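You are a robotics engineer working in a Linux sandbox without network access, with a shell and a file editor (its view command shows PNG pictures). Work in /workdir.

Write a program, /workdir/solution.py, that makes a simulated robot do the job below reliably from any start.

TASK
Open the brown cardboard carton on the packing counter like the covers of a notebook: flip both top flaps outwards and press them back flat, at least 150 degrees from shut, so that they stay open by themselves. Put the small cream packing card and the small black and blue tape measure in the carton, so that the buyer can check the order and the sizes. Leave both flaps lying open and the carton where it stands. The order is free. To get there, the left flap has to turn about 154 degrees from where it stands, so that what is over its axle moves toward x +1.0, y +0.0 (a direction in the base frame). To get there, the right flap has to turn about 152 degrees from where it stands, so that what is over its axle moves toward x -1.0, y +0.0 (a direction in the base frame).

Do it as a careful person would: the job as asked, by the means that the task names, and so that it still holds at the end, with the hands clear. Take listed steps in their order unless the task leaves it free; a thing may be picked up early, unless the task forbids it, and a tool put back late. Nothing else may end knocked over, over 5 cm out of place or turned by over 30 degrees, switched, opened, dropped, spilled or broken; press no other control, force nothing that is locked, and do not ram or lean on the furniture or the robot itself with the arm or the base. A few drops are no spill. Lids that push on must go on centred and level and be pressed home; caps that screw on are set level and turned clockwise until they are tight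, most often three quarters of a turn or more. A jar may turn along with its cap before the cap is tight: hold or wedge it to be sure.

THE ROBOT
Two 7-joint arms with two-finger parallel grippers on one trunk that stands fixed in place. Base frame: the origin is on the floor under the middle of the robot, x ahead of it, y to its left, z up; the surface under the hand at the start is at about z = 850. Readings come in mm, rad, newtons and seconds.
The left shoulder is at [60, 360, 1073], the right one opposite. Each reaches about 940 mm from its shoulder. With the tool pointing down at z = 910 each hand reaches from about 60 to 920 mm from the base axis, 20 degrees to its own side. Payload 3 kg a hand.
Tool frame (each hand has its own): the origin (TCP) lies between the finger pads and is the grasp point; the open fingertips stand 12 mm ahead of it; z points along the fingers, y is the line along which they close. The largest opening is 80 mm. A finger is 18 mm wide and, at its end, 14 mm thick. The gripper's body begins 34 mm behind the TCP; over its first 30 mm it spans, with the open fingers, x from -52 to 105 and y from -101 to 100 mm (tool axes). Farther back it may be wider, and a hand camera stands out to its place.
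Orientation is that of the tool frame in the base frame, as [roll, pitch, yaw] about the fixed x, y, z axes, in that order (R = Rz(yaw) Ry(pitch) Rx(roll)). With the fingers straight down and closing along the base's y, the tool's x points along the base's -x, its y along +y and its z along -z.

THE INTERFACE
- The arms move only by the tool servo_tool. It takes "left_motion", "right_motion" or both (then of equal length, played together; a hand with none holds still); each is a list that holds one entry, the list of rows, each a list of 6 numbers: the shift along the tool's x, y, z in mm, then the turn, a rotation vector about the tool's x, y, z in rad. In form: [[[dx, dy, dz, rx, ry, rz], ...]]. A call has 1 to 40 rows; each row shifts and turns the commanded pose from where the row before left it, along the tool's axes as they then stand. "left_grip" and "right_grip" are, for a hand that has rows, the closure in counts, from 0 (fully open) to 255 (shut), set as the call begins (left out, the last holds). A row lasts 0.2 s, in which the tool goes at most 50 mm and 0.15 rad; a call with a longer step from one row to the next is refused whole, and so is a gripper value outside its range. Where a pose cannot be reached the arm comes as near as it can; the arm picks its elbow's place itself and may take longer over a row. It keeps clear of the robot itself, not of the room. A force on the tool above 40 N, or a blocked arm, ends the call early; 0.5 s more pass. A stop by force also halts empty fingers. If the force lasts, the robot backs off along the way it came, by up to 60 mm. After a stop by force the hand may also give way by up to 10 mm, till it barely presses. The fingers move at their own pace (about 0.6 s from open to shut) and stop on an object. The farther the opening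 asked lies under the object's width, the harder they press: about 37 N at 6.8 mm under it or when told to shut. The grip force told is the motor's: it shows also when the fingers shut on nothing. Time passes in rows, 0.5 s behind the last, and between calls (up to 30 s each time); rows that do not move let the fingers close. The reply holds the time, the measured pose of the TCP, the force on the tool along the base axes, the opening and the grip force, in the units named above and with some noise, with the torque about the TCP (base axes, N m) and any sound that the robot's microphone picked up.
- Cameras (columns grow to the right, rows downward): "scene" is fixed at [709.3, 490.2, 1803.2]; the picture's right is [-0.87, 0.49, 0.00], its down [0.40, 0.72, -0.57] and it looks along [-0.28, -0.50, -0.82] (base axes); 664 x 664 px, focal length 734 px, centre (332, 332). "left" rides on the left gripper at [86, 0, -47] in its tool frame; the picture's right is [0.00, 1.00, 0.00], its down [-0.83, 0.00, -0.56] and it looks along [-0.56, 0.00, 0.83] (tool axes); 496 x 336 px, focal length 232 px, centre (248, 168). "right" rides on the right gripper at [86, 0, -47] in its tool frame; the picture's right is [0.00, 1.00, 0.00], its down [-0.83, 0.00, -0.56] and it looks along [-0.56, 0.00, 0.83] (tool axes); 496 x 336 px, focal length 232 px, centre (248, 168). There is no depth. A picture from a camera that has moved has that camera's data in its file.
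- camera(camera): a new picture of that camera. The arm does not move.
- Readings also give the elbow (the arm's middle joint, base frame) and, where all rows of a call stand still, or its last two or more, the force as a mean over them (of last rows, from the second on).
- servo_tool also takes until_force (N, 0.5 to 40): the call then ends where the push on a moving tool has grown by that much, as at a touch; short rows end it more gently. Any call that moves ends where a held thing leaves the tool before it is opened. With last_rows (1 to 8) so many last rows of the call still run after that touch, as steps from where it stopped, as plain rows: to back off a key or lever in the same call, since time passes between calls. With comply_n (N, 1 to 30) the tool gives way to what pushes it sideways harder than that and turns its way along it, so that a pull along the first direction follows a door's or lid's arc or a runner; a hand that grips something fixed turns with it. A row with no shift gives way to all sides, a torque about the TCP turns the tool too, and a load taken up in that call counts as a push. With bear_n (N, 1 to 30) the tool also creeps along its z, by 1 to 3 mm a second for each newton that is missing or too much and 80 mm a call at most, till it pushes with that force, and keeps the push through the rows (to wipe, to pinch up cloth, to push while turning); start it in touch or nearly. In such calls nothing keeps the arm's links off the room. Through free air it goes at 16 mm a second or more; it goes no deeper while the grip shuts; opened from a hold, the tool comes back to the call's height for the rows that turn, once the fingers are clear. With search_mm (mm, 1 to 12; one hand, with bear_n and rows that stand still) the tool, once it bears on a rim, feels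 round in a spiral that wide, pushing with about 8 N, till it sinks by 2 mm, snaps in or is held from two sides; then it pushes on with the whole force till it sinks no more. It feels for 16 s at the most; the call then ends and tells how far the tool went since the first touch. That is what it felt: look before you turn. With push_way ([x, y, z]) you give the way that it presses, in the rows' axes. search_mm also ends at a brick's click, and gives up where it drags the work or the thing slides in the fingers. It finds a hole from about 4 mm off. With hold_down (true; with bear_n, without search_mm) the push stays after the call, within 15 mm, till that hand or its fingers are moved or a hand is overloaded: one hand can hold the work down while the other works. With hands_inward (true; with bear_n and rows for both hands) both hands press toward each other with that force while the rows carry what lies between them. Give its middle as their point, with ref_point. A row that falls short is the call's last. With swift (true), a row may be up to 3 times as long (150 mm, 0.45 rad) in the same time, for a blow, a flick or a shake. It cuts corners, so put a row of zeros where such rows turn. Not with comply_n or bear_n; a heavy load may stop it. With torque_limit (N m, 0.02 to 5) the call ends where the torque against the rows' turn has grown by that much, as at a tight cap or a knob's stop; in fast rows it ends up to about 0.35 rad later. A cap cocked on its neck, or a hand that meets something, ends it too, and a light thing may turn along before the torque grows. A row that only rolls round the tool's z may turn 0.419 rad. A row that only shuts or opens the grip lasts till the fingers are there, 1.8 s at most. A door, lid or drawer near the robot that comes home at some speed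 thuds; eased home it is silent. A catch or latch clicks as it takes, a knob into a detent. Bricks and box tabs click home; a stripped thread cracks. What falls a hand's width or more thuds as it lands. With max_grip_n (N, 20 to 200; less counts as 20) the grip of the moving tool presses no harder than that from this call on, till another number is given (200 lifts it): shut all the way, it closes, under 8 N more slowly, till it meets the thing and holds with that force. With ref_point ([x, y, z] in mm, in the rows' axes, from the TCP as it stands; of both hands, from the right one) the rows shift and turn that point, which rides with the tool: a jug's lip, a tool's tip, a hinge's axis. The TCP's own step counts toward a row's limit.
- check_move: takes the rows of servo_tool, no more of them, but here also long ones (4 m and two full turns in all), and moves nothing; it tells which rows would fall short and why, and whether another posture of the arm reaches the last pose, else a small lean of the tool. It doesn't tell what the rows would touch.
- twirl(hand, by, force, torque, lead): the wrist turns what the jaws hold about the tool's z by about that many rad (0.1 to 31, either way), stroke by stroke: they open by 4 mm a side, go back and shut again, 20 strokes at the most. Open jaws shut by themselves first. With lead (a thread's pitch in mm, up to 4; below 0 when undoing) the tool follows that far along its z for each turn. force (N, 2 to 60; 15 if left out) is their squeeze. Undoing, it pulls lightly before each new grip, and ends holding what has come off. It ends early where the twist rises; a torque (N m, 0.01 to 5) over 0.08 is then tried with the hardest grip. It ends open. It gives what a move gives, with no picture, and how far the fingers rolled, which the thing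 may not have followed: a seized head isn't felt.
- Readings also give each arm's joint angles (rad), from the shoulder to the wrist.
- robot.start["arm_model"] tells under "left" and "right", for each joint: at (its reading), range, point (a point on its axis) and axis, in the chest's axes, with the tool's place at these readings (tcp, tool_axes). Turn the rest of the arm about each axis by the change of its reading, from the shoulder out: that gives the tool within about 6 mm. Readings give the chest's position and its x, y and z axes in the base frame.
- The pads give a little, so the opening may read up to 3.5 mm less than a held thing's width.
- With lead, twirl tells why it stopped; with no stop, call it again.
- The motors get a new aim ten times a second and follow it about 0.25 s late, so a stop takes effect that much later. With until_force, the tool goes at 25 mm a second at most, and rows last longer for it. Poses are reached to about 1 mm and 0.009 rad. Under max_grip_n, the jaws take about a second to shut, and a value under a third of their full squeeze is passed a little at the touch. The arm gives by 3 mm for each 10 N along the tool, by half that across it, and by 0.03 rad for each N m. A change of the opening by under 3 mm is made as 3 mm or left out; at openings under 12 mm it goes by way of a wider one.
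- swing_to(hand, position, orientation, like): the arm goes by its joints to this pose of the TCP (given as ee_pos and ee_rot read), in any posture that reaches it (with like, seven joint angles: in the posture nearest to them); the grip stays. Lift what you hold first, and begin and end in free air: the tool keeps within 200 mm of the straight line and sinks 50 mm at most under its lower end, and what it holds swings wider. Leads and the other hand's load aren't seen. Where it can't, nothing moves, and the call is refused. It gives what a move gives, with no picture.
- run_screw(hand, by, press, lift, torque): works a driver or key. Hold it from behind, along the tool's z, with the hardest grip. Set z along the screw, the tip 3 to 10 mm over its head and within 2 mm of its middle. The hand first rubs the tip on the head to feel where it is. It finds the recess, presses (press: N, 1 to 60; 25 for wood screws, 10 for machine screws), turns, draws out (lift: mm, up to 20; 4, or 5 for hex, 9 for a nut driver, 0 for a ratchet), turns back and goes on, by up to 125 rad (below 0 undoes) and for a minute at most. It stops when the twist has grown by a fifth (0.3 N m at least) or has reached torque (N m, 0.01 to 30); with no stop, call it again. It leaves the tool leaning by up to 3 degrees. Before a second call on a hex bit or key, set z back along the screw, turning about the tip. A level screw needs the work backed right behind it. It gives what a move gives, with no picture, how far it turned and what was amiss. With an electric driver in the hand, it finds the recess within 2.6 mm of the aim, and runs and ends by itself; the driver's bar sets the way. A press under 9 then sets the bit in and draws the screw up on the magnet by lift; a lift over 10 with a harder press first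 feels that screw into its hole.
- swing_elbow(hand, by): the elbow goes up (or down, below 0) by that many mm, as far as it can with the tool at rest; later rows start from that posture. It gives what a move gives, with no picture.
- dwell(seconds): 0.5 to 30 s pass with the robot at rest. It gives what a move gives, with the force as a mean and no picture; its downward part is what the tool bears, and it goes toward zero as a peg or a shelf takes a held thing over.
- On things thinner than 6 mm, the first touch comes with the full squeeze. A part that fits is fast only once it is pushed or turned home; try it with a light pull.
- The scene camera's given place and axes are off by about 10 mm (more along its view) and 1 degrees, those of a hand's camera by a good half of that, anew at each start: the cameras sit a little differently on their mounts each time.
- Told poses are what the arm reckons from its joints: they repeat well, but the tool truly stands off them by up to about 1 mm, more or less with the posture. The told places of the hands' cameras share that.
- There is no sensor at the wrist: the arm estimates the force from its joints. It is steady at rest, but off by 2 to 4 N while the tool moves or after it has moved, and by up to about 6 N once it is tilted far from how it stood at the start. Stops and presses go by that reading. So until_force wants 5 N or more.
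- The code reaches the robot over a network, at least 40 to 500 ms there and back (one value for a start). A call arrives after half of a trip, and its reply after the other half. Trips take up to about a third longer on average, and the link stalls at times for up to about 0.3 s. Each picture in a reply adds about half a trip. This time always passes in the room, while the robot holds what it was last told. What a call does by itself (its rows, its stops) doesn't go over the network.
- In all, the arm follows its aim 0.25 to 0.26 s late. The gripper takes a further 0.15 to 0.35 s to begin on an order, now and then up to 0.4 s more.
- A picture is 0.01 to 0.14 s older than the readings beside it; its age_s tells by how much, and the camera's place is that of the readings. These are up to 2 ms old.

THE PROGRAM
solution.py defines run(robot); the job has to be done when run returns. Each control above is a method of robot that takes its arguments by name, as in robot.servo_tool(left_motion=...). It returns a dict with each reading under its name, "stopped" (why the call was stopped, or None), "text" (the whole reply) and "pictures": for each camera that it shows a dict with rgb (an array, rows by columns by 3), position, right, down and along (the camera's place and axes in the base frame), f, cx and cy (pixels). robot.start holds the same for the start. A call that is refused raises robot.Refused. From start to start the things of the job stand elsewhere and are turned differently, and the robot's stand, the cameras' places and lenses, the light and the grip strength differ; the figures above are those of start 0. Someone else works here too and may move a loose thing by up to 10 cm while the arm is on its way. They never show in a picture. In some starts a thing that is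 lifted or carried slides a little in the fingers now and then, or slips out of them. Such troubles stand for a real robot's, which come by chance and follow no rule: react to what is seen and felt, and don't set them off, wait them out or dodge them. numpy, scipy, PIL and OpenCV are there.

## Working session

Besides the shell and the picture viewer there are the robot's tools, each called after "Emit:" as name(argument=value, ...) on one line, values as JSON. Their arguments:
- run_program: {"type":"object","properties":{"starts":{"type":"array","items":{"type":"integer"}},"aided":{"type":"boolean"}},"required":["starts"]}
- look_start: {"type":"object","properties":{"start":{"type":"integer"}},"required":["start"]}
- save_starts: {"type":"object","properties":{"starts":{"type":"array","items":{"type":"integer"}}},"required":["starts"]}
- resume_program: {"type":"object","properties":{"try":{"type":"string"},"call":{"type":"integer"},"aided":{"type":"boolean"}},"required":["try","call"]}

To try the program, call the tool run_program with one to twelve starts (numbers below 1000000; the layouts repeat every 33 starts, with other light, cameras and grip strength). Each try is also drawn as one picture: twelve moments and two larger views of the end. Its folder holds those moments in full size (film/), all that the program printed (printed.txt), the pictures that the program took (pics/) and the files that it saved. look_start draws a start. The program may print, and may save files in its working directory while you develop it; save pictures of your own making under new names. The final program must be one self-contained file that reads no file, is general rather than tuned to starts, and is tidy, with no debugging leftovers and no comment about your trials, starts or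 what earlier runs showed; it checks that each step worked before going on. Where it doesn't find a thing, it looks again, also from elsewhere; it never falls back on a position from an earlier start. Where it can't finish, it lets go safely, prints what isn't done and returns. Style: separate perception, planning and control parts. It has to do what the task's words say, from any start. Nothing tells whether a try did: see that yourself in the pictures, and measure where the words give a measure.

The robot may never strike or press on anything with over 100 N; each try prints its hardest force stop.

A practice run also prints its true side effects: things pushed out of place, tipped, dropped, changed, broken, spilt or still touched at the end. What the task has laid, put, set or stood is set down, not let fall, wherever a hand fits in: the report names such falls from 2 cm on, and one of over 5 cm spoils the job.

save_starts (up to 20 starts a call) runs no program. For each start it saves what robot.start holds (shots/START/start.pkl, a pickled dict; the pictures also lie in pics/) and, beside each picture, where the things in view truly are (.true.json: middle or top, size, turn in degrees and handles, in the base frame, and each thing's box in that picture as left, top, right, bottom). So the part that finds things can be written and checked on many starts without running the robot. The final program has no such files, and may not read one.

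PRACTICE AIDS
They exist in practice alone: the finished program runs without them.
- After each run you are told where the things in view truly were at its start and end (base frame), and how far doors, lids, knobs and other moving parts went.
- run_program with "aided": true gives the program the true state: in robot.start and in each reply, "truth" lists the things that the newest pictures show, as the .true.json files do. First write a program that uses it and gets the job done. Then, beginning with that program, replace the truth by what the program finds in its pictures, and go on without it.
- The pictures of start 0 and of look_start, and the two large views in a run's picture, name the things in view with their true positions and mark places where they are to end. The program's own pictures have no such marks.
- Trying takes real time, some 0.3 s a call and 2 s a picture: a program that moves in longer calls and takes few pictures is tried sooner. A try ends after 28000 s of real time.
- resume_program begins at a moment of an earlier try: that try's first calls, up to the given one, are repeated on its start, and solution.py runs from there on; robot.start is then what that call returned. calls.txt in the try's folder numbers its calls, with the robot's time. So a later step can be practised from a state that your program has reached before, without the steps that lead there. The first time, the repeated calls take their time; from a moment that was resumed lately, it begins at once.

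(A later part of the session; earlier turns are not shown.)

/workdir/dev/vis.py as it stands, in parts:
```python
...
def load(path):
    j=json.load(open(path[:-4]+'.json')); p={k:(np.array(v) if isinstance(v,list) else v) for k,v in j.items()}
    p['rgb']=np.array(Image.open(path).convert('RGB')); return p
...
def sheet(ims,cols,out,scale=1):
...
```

View /workdir/dev/a.png

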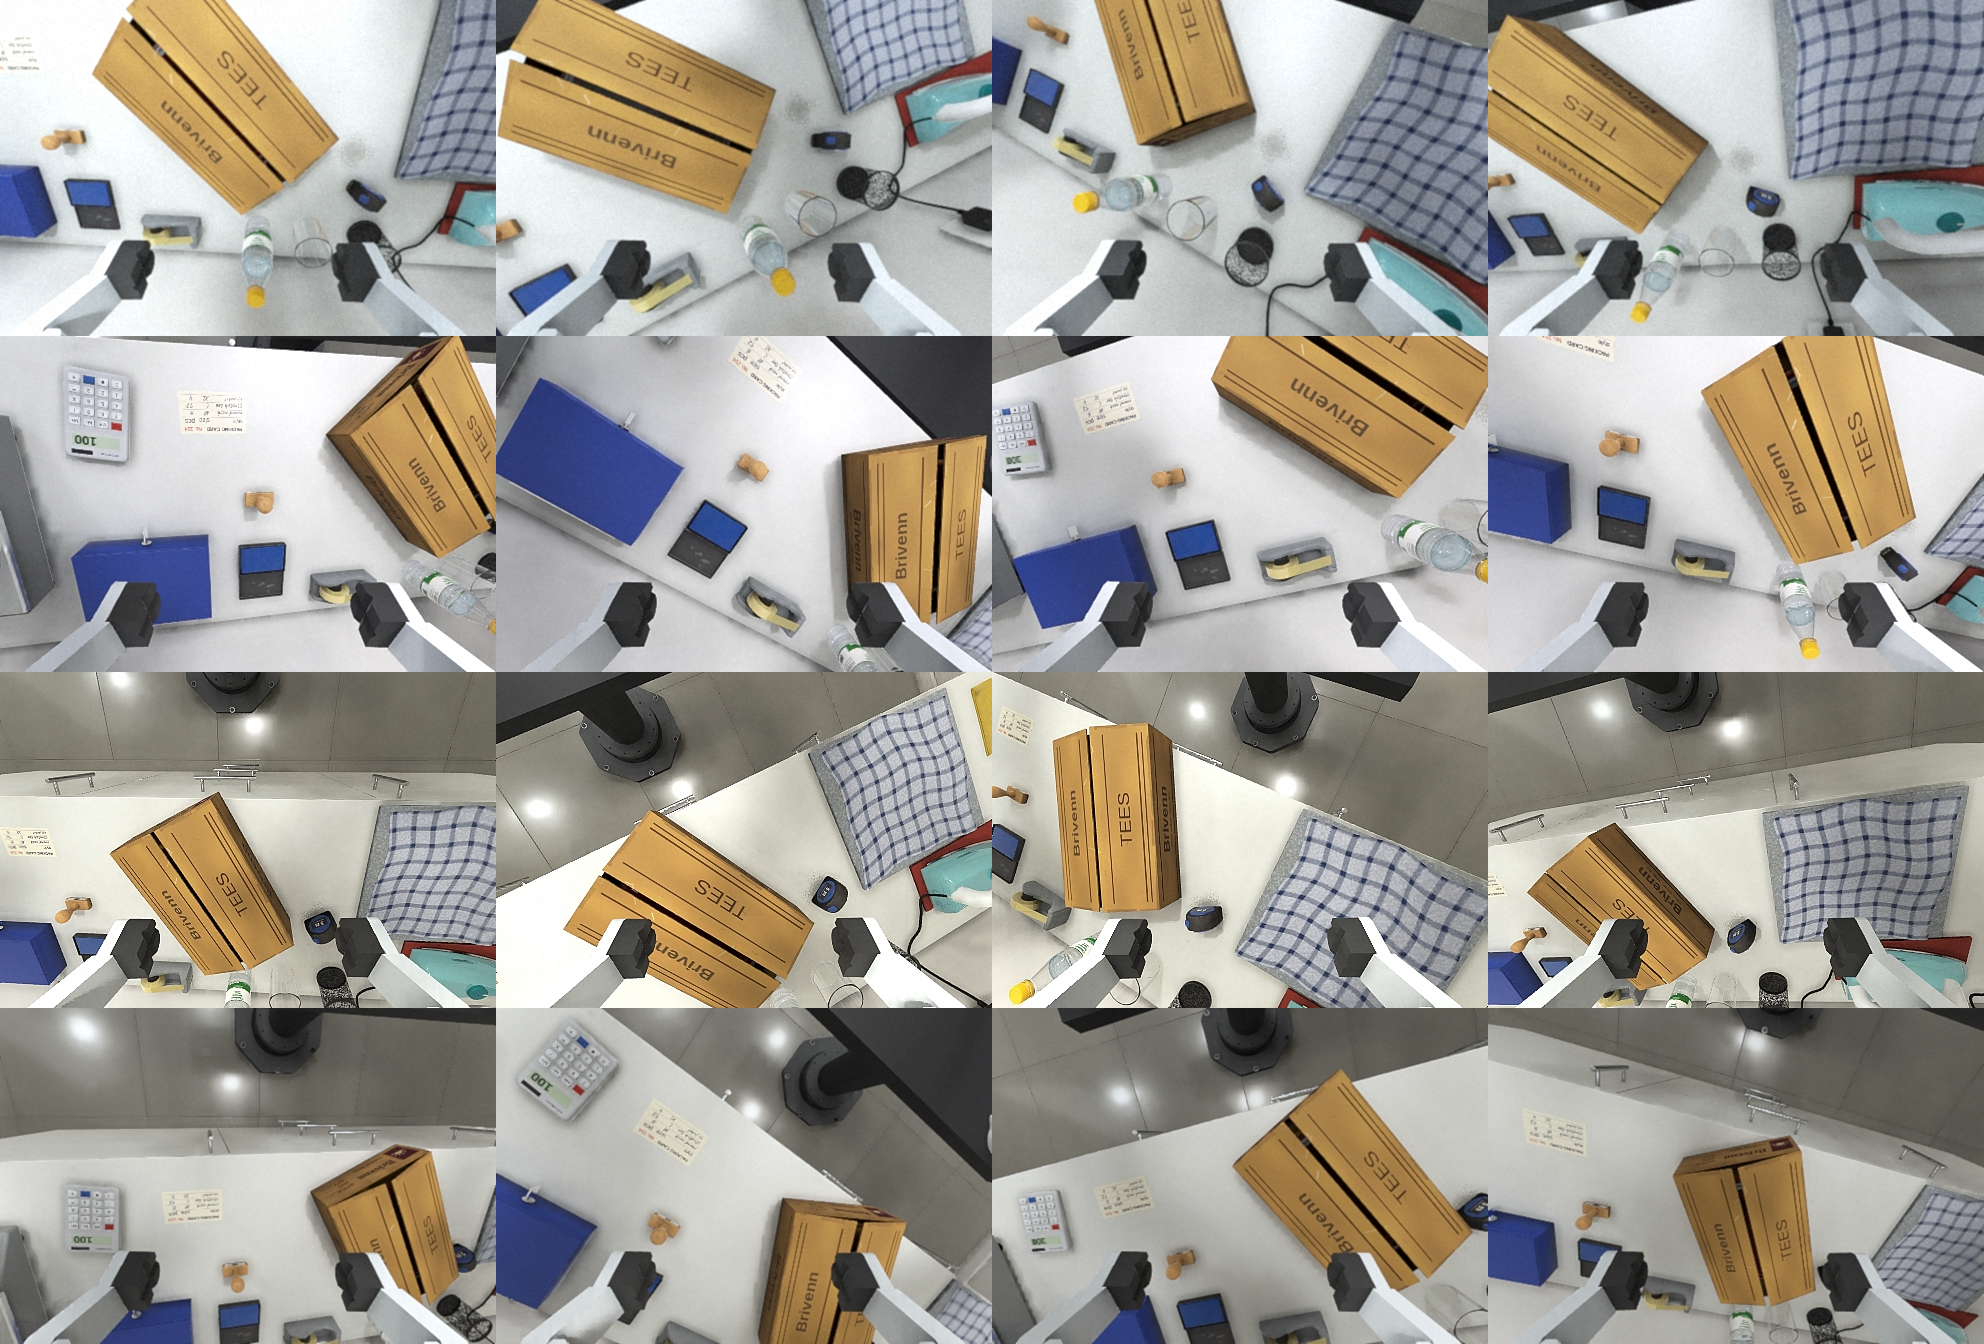

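```bash
cd /workdir/dev; mkdir -p src; cat > src/00_head.py <<'E'
"""Open the carton, then put the tape measure and the packing card in it.

Units are mm, rad, N; everything is in the robot's base frame unless said otherwise.
The file has four parts: perception, planning, control, and the job that joins them.
"""
import itertools
from dataclasses import dataclass, replace

import cv2
import numpy as np
from scipy import ndimage
from scipy.optimize import least_squares
from scipy.spatial.transform import Rotation

# The counter and the things of the job.
TOP = 850.0
HALF_WIDTH, HALF_LENGTH = 118.5, 185.0      # carton, across and along its hinges
RIM, HINGE, SHIRTS = TOP + 89, TOP + 91, TOP + 79
FLAP_WIDTH, BOARD = 114.0, 3.0
CARD_LENGTH, CARD_WIDTH = 127.0, 76.0
TAPE_LENGTH, TAPE_THICKNESS, TAPE_HEIGHT = 72.0, 32.0, 67.0

# The hand, in its tool frame.
TIP, FINGER_HALF_WIDTH = 12.0, 9.0
CAMERA_PLACE = np.array([86.0, 0.0, -47.0])
CAMERA_PITCH = np.radians(34.3)

UP = np.array([0.0, 0.0, 1.0])
deg = np.radians


# ======================================================================================
# Geometry
# ======================================================================================

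def unit(vector):
    return vector / np.linalg.norm(vector, axis=-1, keepdims=True)


def heading(yaw):
    return np.array([np.cos(yaw), np.sin(yaw), 0.0])


def turn(rotation_vector):
    return Rotation.from_rotvec(rotation_vector).as_matrix()


def frame(z, x):
    """The axes whose z is given and whose x is as near to the given one as it can be."""
    z = unit(z)
    x = unit(x - z * (x @ z))
    return np.column_stack([x, np.cross(z, x), z])


def at_height(point, z):
    return np.array([point[0], point[1], z])


def between(a, b, count):
    """Points spread evenly over a segment, without its ends."""
    return a + (b - a) * ((np.arange(count) + 0.5) / count)[:, None]


def patch(corner, side_a, side_b, pitch=10.0):
    """A grid of points on a parallelogram."""
    a, b = (np.linspace(0, 1, int(np.linalg.norm(side) / pitch) + 2) for side in (side_a, side_b))
    return (corner + a[:, None, None] * side_a + b[None, :, None] * side_b).reshape(-1, 3)


@dataclass(frozen=True)
class Carton:
    """Flap `side` (+1 or -1) has its hinge at side * HALF_WIDTH along `across`."""
    x: float
    y: float
    yaw: float
    plus_angle: float
    minus_angle: float

    @property
    def centre(self):
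        return np.array([self.x, self.y, TOP])

    @property
    def across(self):
        return heading(self.yaw)

    @property
    def along(self):
        return heading(self.yaw + np.pi / 2)

    def angle(self, side):
        return self.plus_angle if side > 0 else self.minus_angle

    def with_angle(self, side, angle):
        return replace(self, **{"plus_angle" if side > 0 else "minus_angle": angle})

    def hinge(self, side):
        return at_height(self.centre + side * HALF_WIDTH * self.across, HINGE)

    def flap(self, side):
        """Corners of a flap: the two at its hinge, then the two at its free edge."""
        angle = self.angle(side)
        span = FLAP_WIDTH * (UP * np.sin(angle) - side * self.across * np.cos(angle))
        a, b = (self.hinge(side) + end * HALF_LENGTH * self.along for end in (-1, 1))
        return np.array([a, b, b + span, a + span])

    def outline(self, z):
        return np.array([at_height(self.centre + i * HALF_WIDTH * self.across + j * HALF_LENGTH * self.along, z)
                         for i, j in ((-1, -1), (1, -1), (1, 1), (-1, 1))])

    def walls(self):
        foot, rim = self.outline(TOP), self.outline(RIM)
        return [np.array([foot[i - 1], foot[i], rim[i], rim[i - 1]]) for i in range(4)]

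    def local(self, points):
        """Coordinates across and along, from the middle."""
        return (points - self.centre) @ np.column_stack([self.across, self.along])

E
cat > src/10_view.py <<'E'

# ======================================================================================
# Perception
# ======================================================================================

class View:
    """A hand camera's picture. `mount` corrects the told place: a shift and a turn in its axes."""

    def __init__(self, picture, hand, opening, mount):
        self.rgb = np.asarray(picture["rgb"], np.uint8)
        self.hand, self.focal = hand, float(picture["f"])
        self.middle = np.array([picture["cx"], picture["cy"]]) - 0.5
        self.told_position = np.array(picture["position"], float)
        told_axes = np.column_stack([picture[name] for name in ("right", "down", "along")])
        self.told_axes = Rotation.from_matrix(told_axes).as_matrix()
        self.mount(mount)
        self.clear = self._clear_of_fingers(opening)
        self.colour = self._balanced()

    def mount(self, mount):
        self.position = self.told_position + self.told_axes @ mount[:3]
        self.axes = self.told_axes @ turn(mount[3:])

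    def _clear_of_fingers(self, opening):
        """1 where the picture shows the room, 0 where it may show the hand's own fingers."""
        cos, sin = np.cos(CAMERA_PITCH), np.sin(CAMERA_PITCH)
        axes = np.array([[0, -cos, -sin], [1, 0, 0], [0, -sin, cos]])
        clear = np.ones(self.rgb.shape[:2], np.float32)
        for side in (-1, 1):
            corners = np.array([(x, side * (opening / 2 + y), z) for x in (-16, 16)
                                for y, z in ((-8, 17), (22, 17), (-8, -16), (40, -34), (-2, -34))])
            local = (corners - CAMERA_PLACE) @ axes
            pixels = self.middle + self.focal * local[:, :2] / local[:, 2:]
            cv2.fillConvexPoly(clear, cv2.convexHull(pixels.astype(np.int32)), 0.0)
        return clear

    def _balanced(self):
        """The colours, scaled so that the white of the counter is (1, 1, 1)."""
        rgb = cv2.GaussianBlur(self.rgb.astype(np.float32), (0, 0), 0.7)
        high, low = rgb.max(2), rgb.min(2)
        pale = (low > 0.7 * high) & (self.clear > 0)
        if pale.sum() < 1000:
            return rgb / 200.0
        level = np.percentile(high[pale], 60)
        unclipped = pale & (high > 0.7 * level) & (high < 250)
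        tint = np.median(rgb[unclipped] / high[unclipped][:, None], axis=0) if unclipped.sum() > 300 else np.ones(3)
        return (rgb / (level * tint / tint.max())).astype(np.float32)

    def project(self, points):
        local = (points - self.position) @ self.axes
        return self.middle + self.focal * local[..., :2] / np.maximum(local[..., 2:], 1.0)

    def rays(self, pixels):
        flat = (pixels - self.middle) / self.focal
        return np.concatenate([flat, np.ones_like(flat[..., :1])], axis=-1) @ self.axes.T

    def on_level(self, pixels, z):
        rays = self.rays(pixels)
        return self.position + rays * (z - self.position[2]) / np.minimum(rays[..., 2:], -0.05)

    def sees(self, points):
        return sample(self.clear, self.project(points)[None])[0] > 0.99


def sample(image, pixels):
    """The image's values at a two-dimensional array of pixels; 0 outside of it."""
    return cv2.remap(image, pixels.astype(np.float32), None, cv2.INTER_LINEAR)


def ramp(value, low, high):
    return np.clip((value - low) / (high - low), 0.0, 1.0).astype(np.float32)


def calibrate(views):
    """Find how both hand cameras sit on their mounts from features that several views share."""
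    sift = cv2.SIFT_create(contrastThreshold=0.02)
    features = []
    for view in views:
        grey = cv2.cvtColor(view.rgb, cv2.COLOR_RGB2GRAY)
        keys, descriptors = sift.detectAndCompute(grey, view.clear.astype(np.uint8))
        features.append((np.array([key.pt for key in keys]) - 0.25, descriptors))
    pairs = []
    for i, j in itertools.combinations(range(len(views)), 2):
        if min(len(features[i][0]), len(features[j][0])) < 2:
            continue
        found = cv2.BFMatcher().knnMatch(features[i][1], features[j][1], k=2)
        good = np.array([(a.queryIdx, a.trainIdx) for a, b in found if a.distance < 0.75 * b.distance])
        if len(good):
            pairs.append((views[i], views[j], features[i][0][good[:, 0]], features[j][0][good[:, 1]]))
    spread = np.tile([5.0] * 3 + [deg(0.5)] * 3, 2)

    def mounts(scaled):
        return {"left": (scaled * spread)[:6], "right": (scaled * spread)[6:]}

    def misses(scaled):
        """By how many pixels the two rays of each feature pass each other."""
        for view in views:
            view.mount(mounts(scaled)[view.hand])
        result = []
        for a, b, pixels_a, pixels_b in pairs:
            rays_a, rays_b, base = a.rays(pixels_a), b.rays(pixels_b), b.position - a.position
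            plane_a, plane_b = np.cross(base, rays_a), np.cross(base, rays_b)
            slope = np.hypot(np.linalg.norm(plane_a @ b.axes[:, :2], axis=1),
                             np.linalg.norm(plane_b @ a.axes[:, :2], axis=1))
            result.append(a.focal * np.sum(plane_a * rays_b, axis=1) / slope)
        return np.concatenate(result + [0.5 * scaled])

    scaled = np.zeros(12)
    for tolerance in (3.0, 1.0, 0.4):
        scaled = least_squares(misses, scaled, loss="cauchy", f_scale=tolerance, diff_step=None).x
    misses(scaled)
    return mounts(scaled)

E
cat > src/11_carton.py <<'E'

def edge_pixels(view, inside, points, outward, reach):
    """Where the image `inside` falls from 1 to 0 near each of a model's edge points.

    Gives the pixels, the edge's normals in the picture, and which of the points have such a fall.
    """
    pixels = view.project(points)
    normals = outward
    steps = np.arange(-reach - 2, reach + 2.1, 0.5)
    line = pixels[:, None] + normals[:, None] * steps[:, None]
    profile = sample(inside, line)
    fall = profile[:, :-6] - profile[:, 6:]
    best = np.argmax(fall * (1 - 0.2 * np.abs(steps[3:-3]) / reach), axis=1)
    rows = np.arange(len(points))
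    window = profile[rows[:, None], best[:, None] + np.arange(7)]
    drops = np.maximum(window[:, :-1] - window[:, 1:], 0) + 1e-6
    offset = steps[best] + drops @ (np.arange(6) + 0.5) * 0.5 / drops.sum(1)
    found = (fall[rows, best] > 0.4) & (sample(view.clear, line).min(1) > 0.99)
    return pixels + normals * offset[:, None], found


def fit_outline(views, images, faces_of, guess, spread, reaches):
    """Move a model of flat faces till its outline lies on the edges of `images`.

    Gives its parameters and the share of its outline in view that lies on an edge.
    """
    def border(parameters):
        return np.concatenate([between(face[i - 1], face[i], 16) for face in faces_of(parameters) for i in range(4)])

    guess, spread = np.array(guess, float), np.array(spread, float)
    parameters = guess
    for reach in reaches:
        targets, in_view = [], 0
        for view, image in zip(views, images):
            polygons = [view.project(face) for face in faces_of(parameters)]
            covered, normals = np.zeros(image.shape, np.float32), []
            for polygon in polygons:
                cv2.fillConvexPoly(covered, np.round(polygon * 16).astype(np.int32), 1.0, shift=4)
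                sides = unit(polygon - np.roll(polygon, 1, axis=0) + 1e-9)[:, ::-1] * [1, -1]
                sides *= np.sign(np.sum(sides * (polygon - polygon.mean(0)), axis=1))[:, None] + 1e-9
                normals.append(np.repeat(sides, 16, axis=0))
            normals, points = np.concatenate(normals), border(parameters)
            bare = (sample(covered, (view.project(points) + 2.0 * normals)[None])[0] < 0.3) & view.sees(points)
            pixels, found = edge_pixels(view, image, points, normals, reach)
            targets.append((view, bare & found, pixels, normals))
            in_view += bare.sum()

        def misses(trial):
            points = border(trial)
            return np.concatenate([np.sum((view.project(points[use]) - pixels[use]) * normals[use], axis=1)
                                   for view, use, pixels, normals in targets] + [(trial - guess) / spread])

        parameters = least_squares(misses, parameters, loss="cauchy", f_scale=reach / 4, x_scale=spread).x
    return parameters, np.sum(np.abs(misses(parameters)[:-len(guess)]) < 1.5) / max(in_view, 20)


def cardboard(view):
    red, green, blue = np.moveaxis(view.colour, 2, 0)
    level = red + 0.12
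    return ramp((red - blue) / level, 0.12, 0.5) * ramp((green - blue) / level, 0.02, 0.1)


def carton_faces(parameters):
    carton = Carton(*parameters)
    return carton.walls() + [carton.flap(1), carton.flap(-1)]


def fit_carton(views, guess):
    parameters = [guess.x, guess.y, guess.yaw, guess.plus_angle, guess.minus_angle]
    parameters, support = fit_outline(views, [cardboard(view) for view in views], carton_faces, parameters,
                                      [30, 30, 0.2, 0.3, 0.3], (12, 6, 3, 2))
    return Carton(*parameters), support


def level_grid(low, high, pitch, z):
    x, y = np.meshgrid(np.arange(low[0], high[0], pitch), np.arange(low[1], high[1], pitch), indexing="ij")
    return np.stack([x, y, np.full(x.shape, z)], axis=-1)


def mosaic(views, images, grid):
    """The mean of the images over the views that see each point of the grid, and their count."""
    total, count = 0.0, 0.0
    for view, image in zip(views, images):
        pixels = view.project(grid)
        seen = sample(view.clear, pixels) > 0.99
        total, count = total + sample(image, pixels) * seen, count + seen
    return total / np.maximum(count, 1), count


def find_carton(views):
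    """The shut carton, or None."""
    grid = level_grid((150, -700), (1150, 700), 4.0, HINGE + 8)
    brown = mosaic(views, [cardboard(view) for view in views], grid)[0] > 0.55
    brown = ndimage.binary_opening(ndimage.binary_closing(brown, iterations=3), iterations=5)
    labels, count = ndimage.label(brown)
    if count == 0:
        return None
    largest = labels == np.argmax(np.bincount(labels[brown]))
    (x, y), (a, b), angle = cv2.minAreaRect(grid[largest][:, :2].astype(np.float32))
    yaw = (deg(angle) + (np.pi / 2 if a > b else 0) + np.pi / 2) % np.pi - np.pi / 2
    carton, support = fit_carton(views, Carton(x, y, yaw, 0.2, 0.2))
    return carton if support > 0.4 else None

E
cat > t1.py <<'E'
import glob,time,sys,pickle
exec(''.join(open(f).read() for f in sorted(glob.glob('src/[01]*.py'))))
np.set_printoptions(precision=1,suppress=True,linewidth=200)
def T(tr,k): return [t for n,t in tr.items() if k in n][0]
def cerr(c,tr):
    t=T(tr,'carton'); l=np.array(T(tr,'left flap')['pivot'])-T(tr,'right flap')['pivot']; yaw=np.arctan2(l[1],l[0])
    return np.array([c.x-t['centre'][0],c.y-t['centre'][1],np.degrees(c.yaw-yaw),np.degrees(c.plus_angle),np.degrees(c.minus_angle)])
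def loadsurvey(d):
    out,tr=pickle.load(open(d+'/survey.pkl','rb'))
    return [View(r['pictures'][c],c,80,np.zeros(6)) for c,r in out],tr
if __name__=='__main__':
  for d in sorted(glob.glob('../runs/008_*')):
    views,tr=loadsurvey(d)
    c0=find_carton(views); t0=time.time()
    m=calibrate(views); t1=time.time()
    c=find_carton(views)
    print(d,'%.1f %.1f'%(t1-t0,time.time()-t1),[(v[:3],np.degrees(v[3:])) for v in m.values()])
    print('   ',c0 and cerr(c0,tr),cerr(c,tr),fit_carton(views,c)[1])
    print('   ',*[cerr(fit_carton([v],c)[0],tr) for v in views[:2]+views[5:]])
E
python3 t1.py
```

```text
../runs/008_start41 1.8 0.3 [(array([ 0.7, -0.1, -6.2]), array([-0.7,  0.3, -1. ])), (array([-4.9,  2.2,  1.8]), array([-0. ,  0.4, -0.3]))]
    [-2.6  5.4 -0.5 10.8  8.8] [-0.1 -0.8  0.3  8.9 11.2] 0.5272422464375524
    [ 0.6 -1.2  0.3  7.6 10.4] [-1.5  4.9  0.4 12.6  8.6] [-1.3  3.2  0.2  8.   8.4] [  0.6  -4.   -0.2 -27.7  12. ] [1.7 1.2 0.2 8.6 7.7]
../runs/008_start45 1.6 0.3 [(array([-4.5,  1.1, -4.6]), array([ 0.1, -0.4,  0.1])), (array([ 2.3, -2.1,  4.8]), array([-0.1, -0.2,  0. ]))]
    [ 4.5  3.6  0.6  5.3 11.2] [ 3.   1.7  0.   8.4 10.7] 0.5978090766823161
    [ 5.  -3.7 -0.   6.7  8. ] [3.9 6.2 0.3 8.4 8.4] [ 0.4  1.8  0.2  0.1 -0.6] [ 4.5 -6.9 -0.7  1.2  5.8] [ 4.1  2.1  0.1  8.2 10.6]
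../runs/008_start48 1.5 0.3 [(array([-2.7,  1.7, -2.5]), array([-0.5,  0.2, -0.2])), (array([1. , 4.6, 4.1]), array([0.8, 0. , 0.2]))]
    [-0.2  1.   0.2  7.2 12.3] [ 0.6 -1.5 -0.   8.8  8.2] 0.603042876901798
    [ 0.9 -2.5  0.1  3.7  9.3] [ 0.9  4.6  0.2  7.3 10.6] [ 0.4  1.4 -0.1  6.9  8.8] [ 1.  -6.2 -0.5  2.2 13.1] [ 0.7  1.2 -0.1  5.1  9.9]
../runs/008_start51 1.5 0.6 [(array([-2.5, -2.5,  3.2]), array([-0.1, -0.9, -0.2])), (array([ 5.9, -4.7,  3.5]), array([-0.8, -0.1,  0.3]))]
    [-1.1 -1.7  0.4 -0.7  7. ] [ 0.8 -2.  -0.3  7.   9.5] 0.5328212290502793
    [ 2.9 -3.   0.1  4.4  6.9] [ 3.2  5.6 -0.4  6.5  7.1] [-0.2  3.  -0.3  2.1  6.7] [ 3.1 -9.3  0.4  5.8  6.8] [ 3.   1.7 -0.5  3.5  7.2]
../runs/008_start56 1.1 0.2 [(array([ 0.9, -0.5, -4.6]), array([-0.2,  0. ,  0.2])), (array([-0.7, -0.6, -6.6]), array([-0.4,  0.2, -0.4]))]
    [ 3.5 -2.   0.2  4.6  6.9] [ 3.1 -0.7  0.1  7.8 10.2] 0.7623604465709729
    [ 4.4 -2.2  0.   6.3 10.3] [ 4.6  3.5  0.2  7.8 10.2] [2.5 1.  0.5 7.1 6.8] [ 4.3 -4.9 -0.1  7.8  9. ] [4.8 1.5 0.3 7.2 9.6]
../runs/008_start68 1.5 0.3 [(array([-2.1, -5.8, -5.3]), array([-0.2,  0.3, -0. ])), (array([ 2.5,  5.5, -3.2]), array([ 0.9, -0.4, -0.1]))]
    [ 4.9  3.1 -0.   5.4 11.6] [ 1.   2.1  0.1  7.  11.1] 0.6183256427158866
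    [ 2.4 -0.7 -0.1  6.2  9.4] [ 0.9  5.2  0.3  3.9 16.1] [ 0.   2.9 -0.   6.5 10. ] [ 3.  -6.5  0.1  6.1  9.3] [ 2.3  2.5 -0.2  4.7 10.1]
```

```bash
cd /workdir/dev; cat > t2.py <<'E'
from t1 import *
from vis import sheet
def truec(tr):
    t=T(tr,'carton'); l=np.array(T(tr,'left flap')['pivot'])-T(tr,'right flap')['pivot']
    return Carton(*t['centre'][:2],np.arctan2(l[1],l[0]),deg(T(tr,'left flap')['now']),deg(T(tr,'right flap')['now']))
def over(v,faces,img=None,k=3):
    im=cv2.resize(v.rgb if img is None else np.dstack([(img*255).astype(np.uint8)]*3),None,fx=k,fy=k,interpolation=cv2.INTER_CUBIC)
    for f in faces:
        p=(v.project(f)+.5)*k-.5; cv2.polylines(im,[np.round(p*16).astype(np.int32)],True,(0,255,0),1,cv2.LINE_AA,4)
    return im
if __name__=='__main__':
    views,tr=loadsurvey('../runs/008_start48'); calibrate(views); c=truec(tr)
    f=[c.flap(1),c.flap(-1)]+c.walls()
    sheet([over(views[0],f)[:700,:900],over(views[5],f)[:700,300:1200],over(views[0],f,cardboard(views[0]))[:700,:900],over(views[5],f,cardboard(views[5]))[:700,300:1200]],2,'a.png')
E
python3 t2.py
```

```text
(no output)
```

View /workdir/dev/a.png

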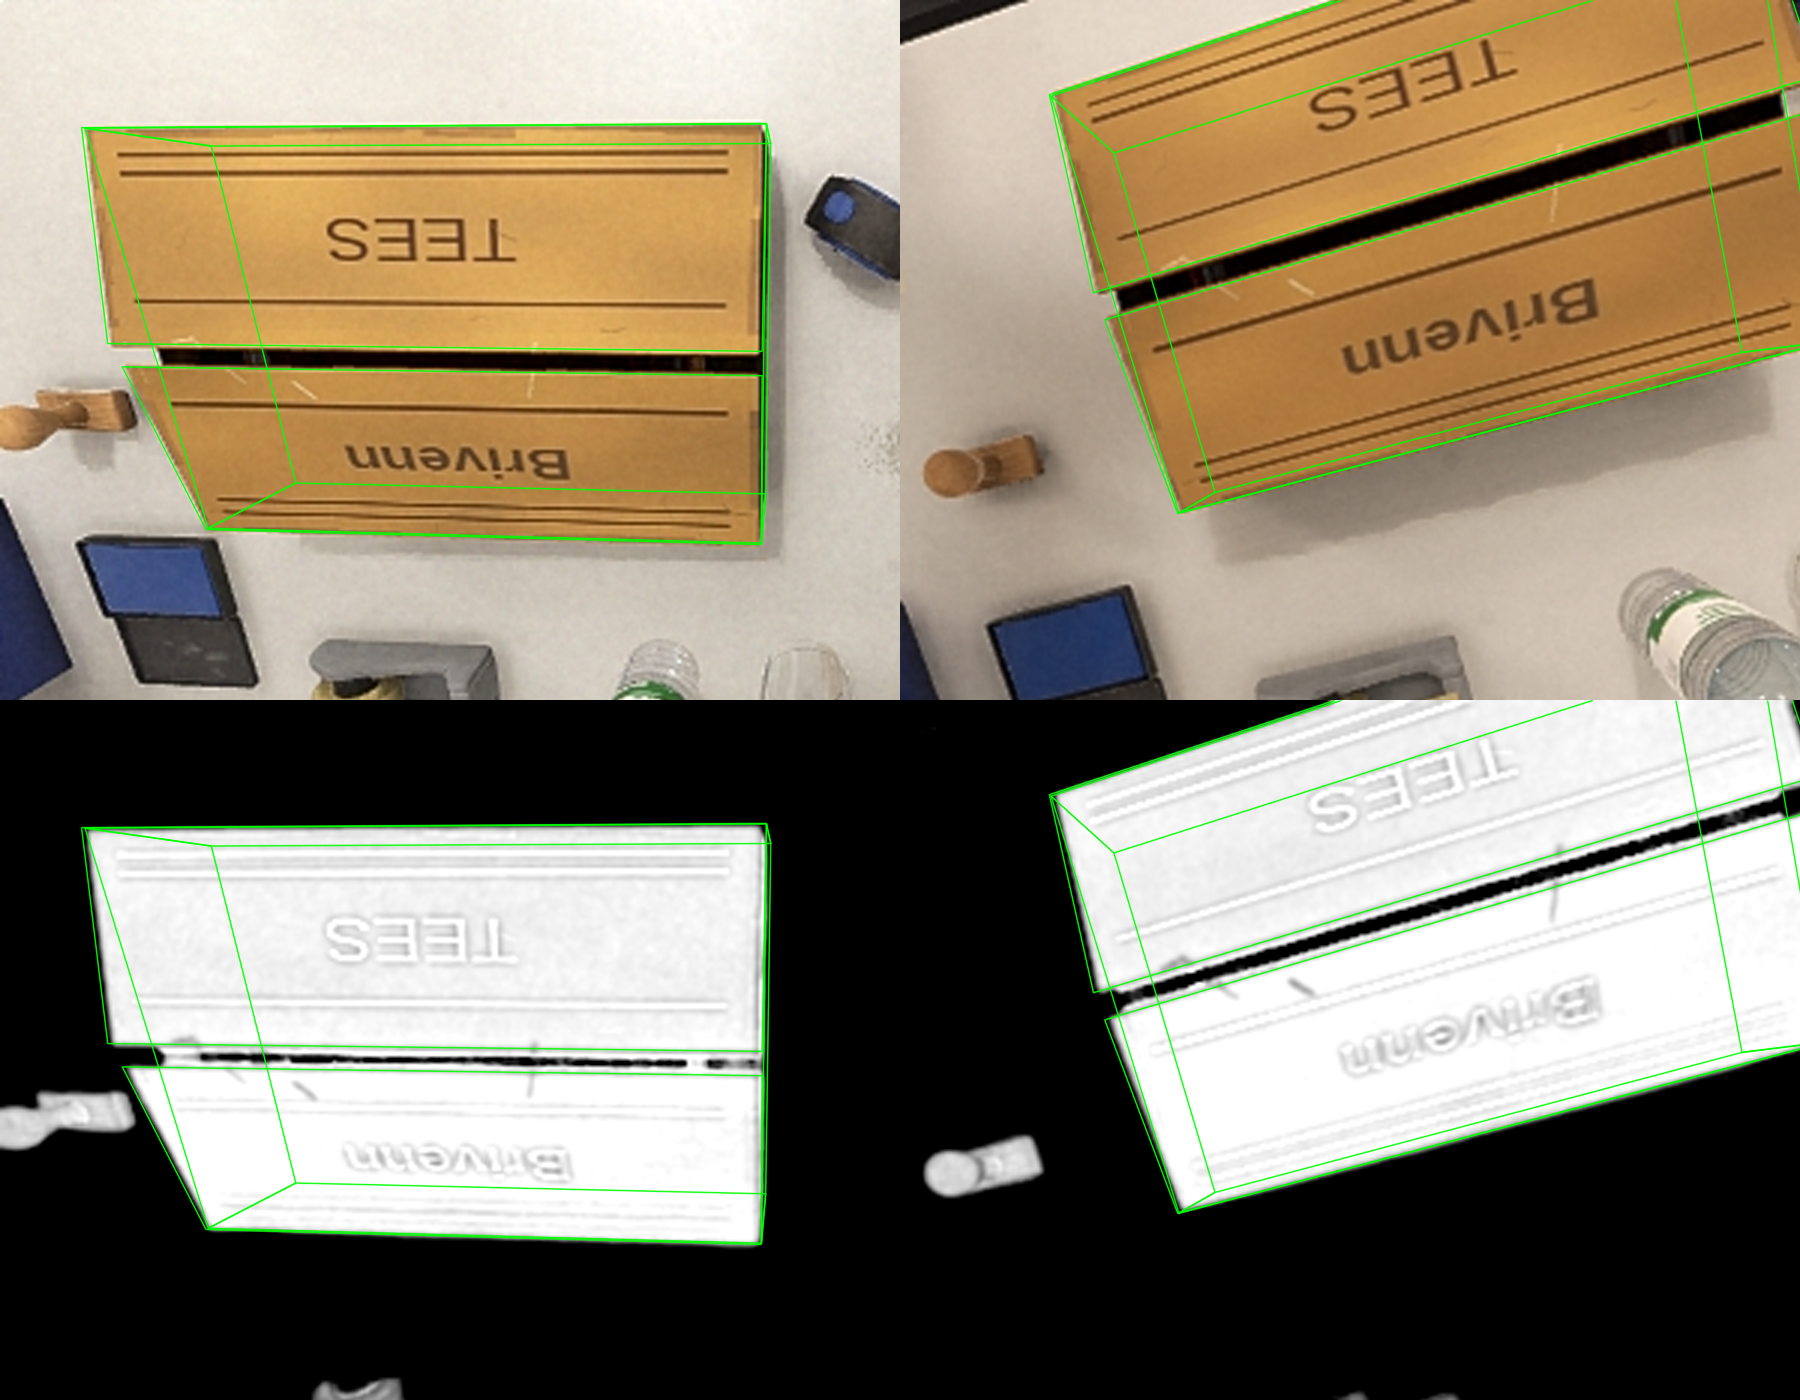

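```bash
cd /workdir/dev; python3 - <<'E'
import re
s=open('src/00_head.py').read()
s=s.replace("FLAP_WIDTH, BOARD = 114.0, 3.0","FLAP_WIDTH, FLAP_HALF_LENGTH, BOARD = 114.0, 183.0, 3.0")
s=s.replace("a, b = (self.hinge(side) + end * HALF_LENGTH * self.along","a, b = (self.hinge(side) + end * FLAP_HALF_LENGTH * self.along")
open('src/00_head.py','w').write(s)
s=open('src/11_carton.py').read()
s=s.replace('''def edge_pixels(view, inside, points, outward, reach):
    """Where the image `inside` falls from 1 to 0 near each of a model's edge points.

    Gives the pixels, the edge's normals in the picture, and which of the points have such a fall.
    """
    pixels = view.project(points)
    normals = outward
''','''def edge_pixels(view, inside, pixels, normals, reach):
    """Where the image `inside` falls off along each pixel's normal, and for which pixels it does."""
''')
s=s.replace("found = (fall[rows, best] > 0.4) & (sample","found = (fall[rows, best] > np.maximum(0.4 * window[:, 0], 0.08)) & (sample")
s=s.replace("edge_pixels(view, image, points, normals, reach)","edge_pixels(view, image, view.project(points), normals, reach)")
s=s.replace('''    parameters, support = fit_outline(views, [cardboard(view) for view in views], carton_faces, parameters,
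                                      [30, 30, 0.2, 0.3, 0.3], (12, 6, 3, 2))
''','''    spread = [30, 30, 0.2, 0.3, 0.3]
    parameters, _ = fit_outline(views, [cardboard(view) for view in views], carton_faces, parameters, spread, (12, 6))
    parameters, support = fit_outline(views, [warmth(view) for view in views], carton_faces, parameters, spread, (3, 2))
''')
s=s.replace('''def carton_faces''','''def warmth(view):
    """Linear in the colours, so that blur does not shift its edges."""
    return view.colour[..., 1] - view.colour[..., 2]


def carton_faces''')
s=s.replace("0.08)) &","0.04)) &")
open('src/11_carton.py','w').write(s)
E
python3 t1.py
cat > src/12_room.py <<'E'

def find_counter(views):
    """The x of the counter's front edge and of the wall behind it, or None."""
    pitch = 2.0
    grid = level_grid((150, -650), (1250, 500), pitch, TOP)
    steps, ridges = [], []
    for view in views:
        pixels = view.project(grid)
        seen = ndimage.minimum_filter1d(sample(view.clear, pixels), 15, axis=0) > 0.99
        level = np.log(sample(view.colour.mean(2), pixels) + 0.1)
        step = ndimage.gaussian_filter1d(level, 1.0, axis=0, order=1)
        ridge = ndimage.gaussian_filter1d(level, 2.0, axis=0, order=2)
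        steps.append(np.where(seen, np.clip(step, -0.03, 0.03), np.nan))
        ridges.append(np.where(seen, np.clip(ridge, -0.004, 0.004), np.nan))
    x = grid[:, 0, 0]

    def profile(images):
        stack = np.concatenate(images, axis=1)
        return np.nansum(stack, axis=1) / (np.isfinite(stack).sum(1) + 100)

    front = profile(steps) * (x < 650)
    if front.max() < 0.008:
        return None
    near = np.abs(x - x[front.argmax()]) <= 3 * pitch
    edge = np.average(x[near], weights=np.maximum(front[near] - 0.5 * front.max(), 0))
    return edge, x[np.argmax(profile(ridges) * (x > edge + 400))]


def find_clutter(views, edge, wall):
    """Points on whatever stands on the counter: where the views agree on a level above it."""
    heights = TOP + np.arange(0, 260, 8.0)
    greys = [np.log(view.colour + 0.15) @ np.array([[0.33, 0.7], [0.33, 0.0], [0.33, -0.7]], np.float32) for view in views]
    agreement = []
    for z in heights:
        grid = level_grid((edge, -700), (wall, 750), 3.0, z)
        total, own, count = 0.0, 0.0, 0.0
        for view, grey in zip(views, greys):
            pixels = view.project(grid)
            seen = cv2.blur(sample(view.clear, pixels), (9, 9)) > 0.99
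            detail = sample(grey, pixels)
            detail -= cv2.blur(detail, (7, 7))
            detail *= (seen / np.sqrt(cv2.blur((detail ** 2).sum(2), (7, 7)) + 0.02 ** 2))[..., None]
            total, own, count = total + detail, own + (detail ** 2).sum(2), count + seen
        shared = cv2.blur((total ** 2).sum(2) - own, (7, 7)) / np.maximum(count * (count - 1), 1)
        agreement.append(np.where(count >= 3, shared - 0.6 / np.maximum(count, 1), 0))
    agreement = np.array(agreement)
    grid[..., 2] = heights[agreement.argmax(0)]
    return grid, agreement.max(0)

E
cat > t3.py <<'E'
from t1 import *
from vis import sheet
ims=[]
for d in sorted(glob.glob('../runs/008_*'))[:6]:
    views,tr=loadsurvey(d); calibrate(views); e,w=find_counter(views); k=T(tr,'packing card')['centre'][0]
    t0=time.time(); g,a=find_clutter(views,e,w); print(d,e-k+110,w-k+110,time.time()-t0)
    im=cv2.applyColorMap(((g[...,2]-TOP)/260*255).astype(np.uint8),cv2.COLORMAP_JET)[...,::-1]*(a>0.3)[...,None]
    ims.append(np.ascontiguousarray(im[::-1,::-1]))
sheet(ims,2,'a.png',1.6)
E
python3 t3.py
```

```text
../runs/008_start41 -3.7860332131013763 600.0 3.632747173309326
../runs/008_start45 -5.622158587076854 600.0 3.576700210571289
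../runs/008_start48 -3.7437544201332855 598.0 3.602048873901367
../runs/008_start51 -4.101856940501591 596.0 2.650359869003296
../runs/008_start56 -4.3366009137900505 600.0 3.6586174964904785
../runs/008_start68 -4.0070843736430675 596.0 3.726200580596924Traceback (most recent call last):
  File "/workdir/dev/t1.py", line 14, in <module>
    c0=find_carton(views); t0=time.time()
  File "<string>", line 333, in find_carton
  File "<string>", line 302, in fit_carton
  File "<string>", line 270, in fit_outline
  File "<string>", line 240, in edge_pixels
NameError: name 'points' is not defined. Did you mean: 'print'?
```

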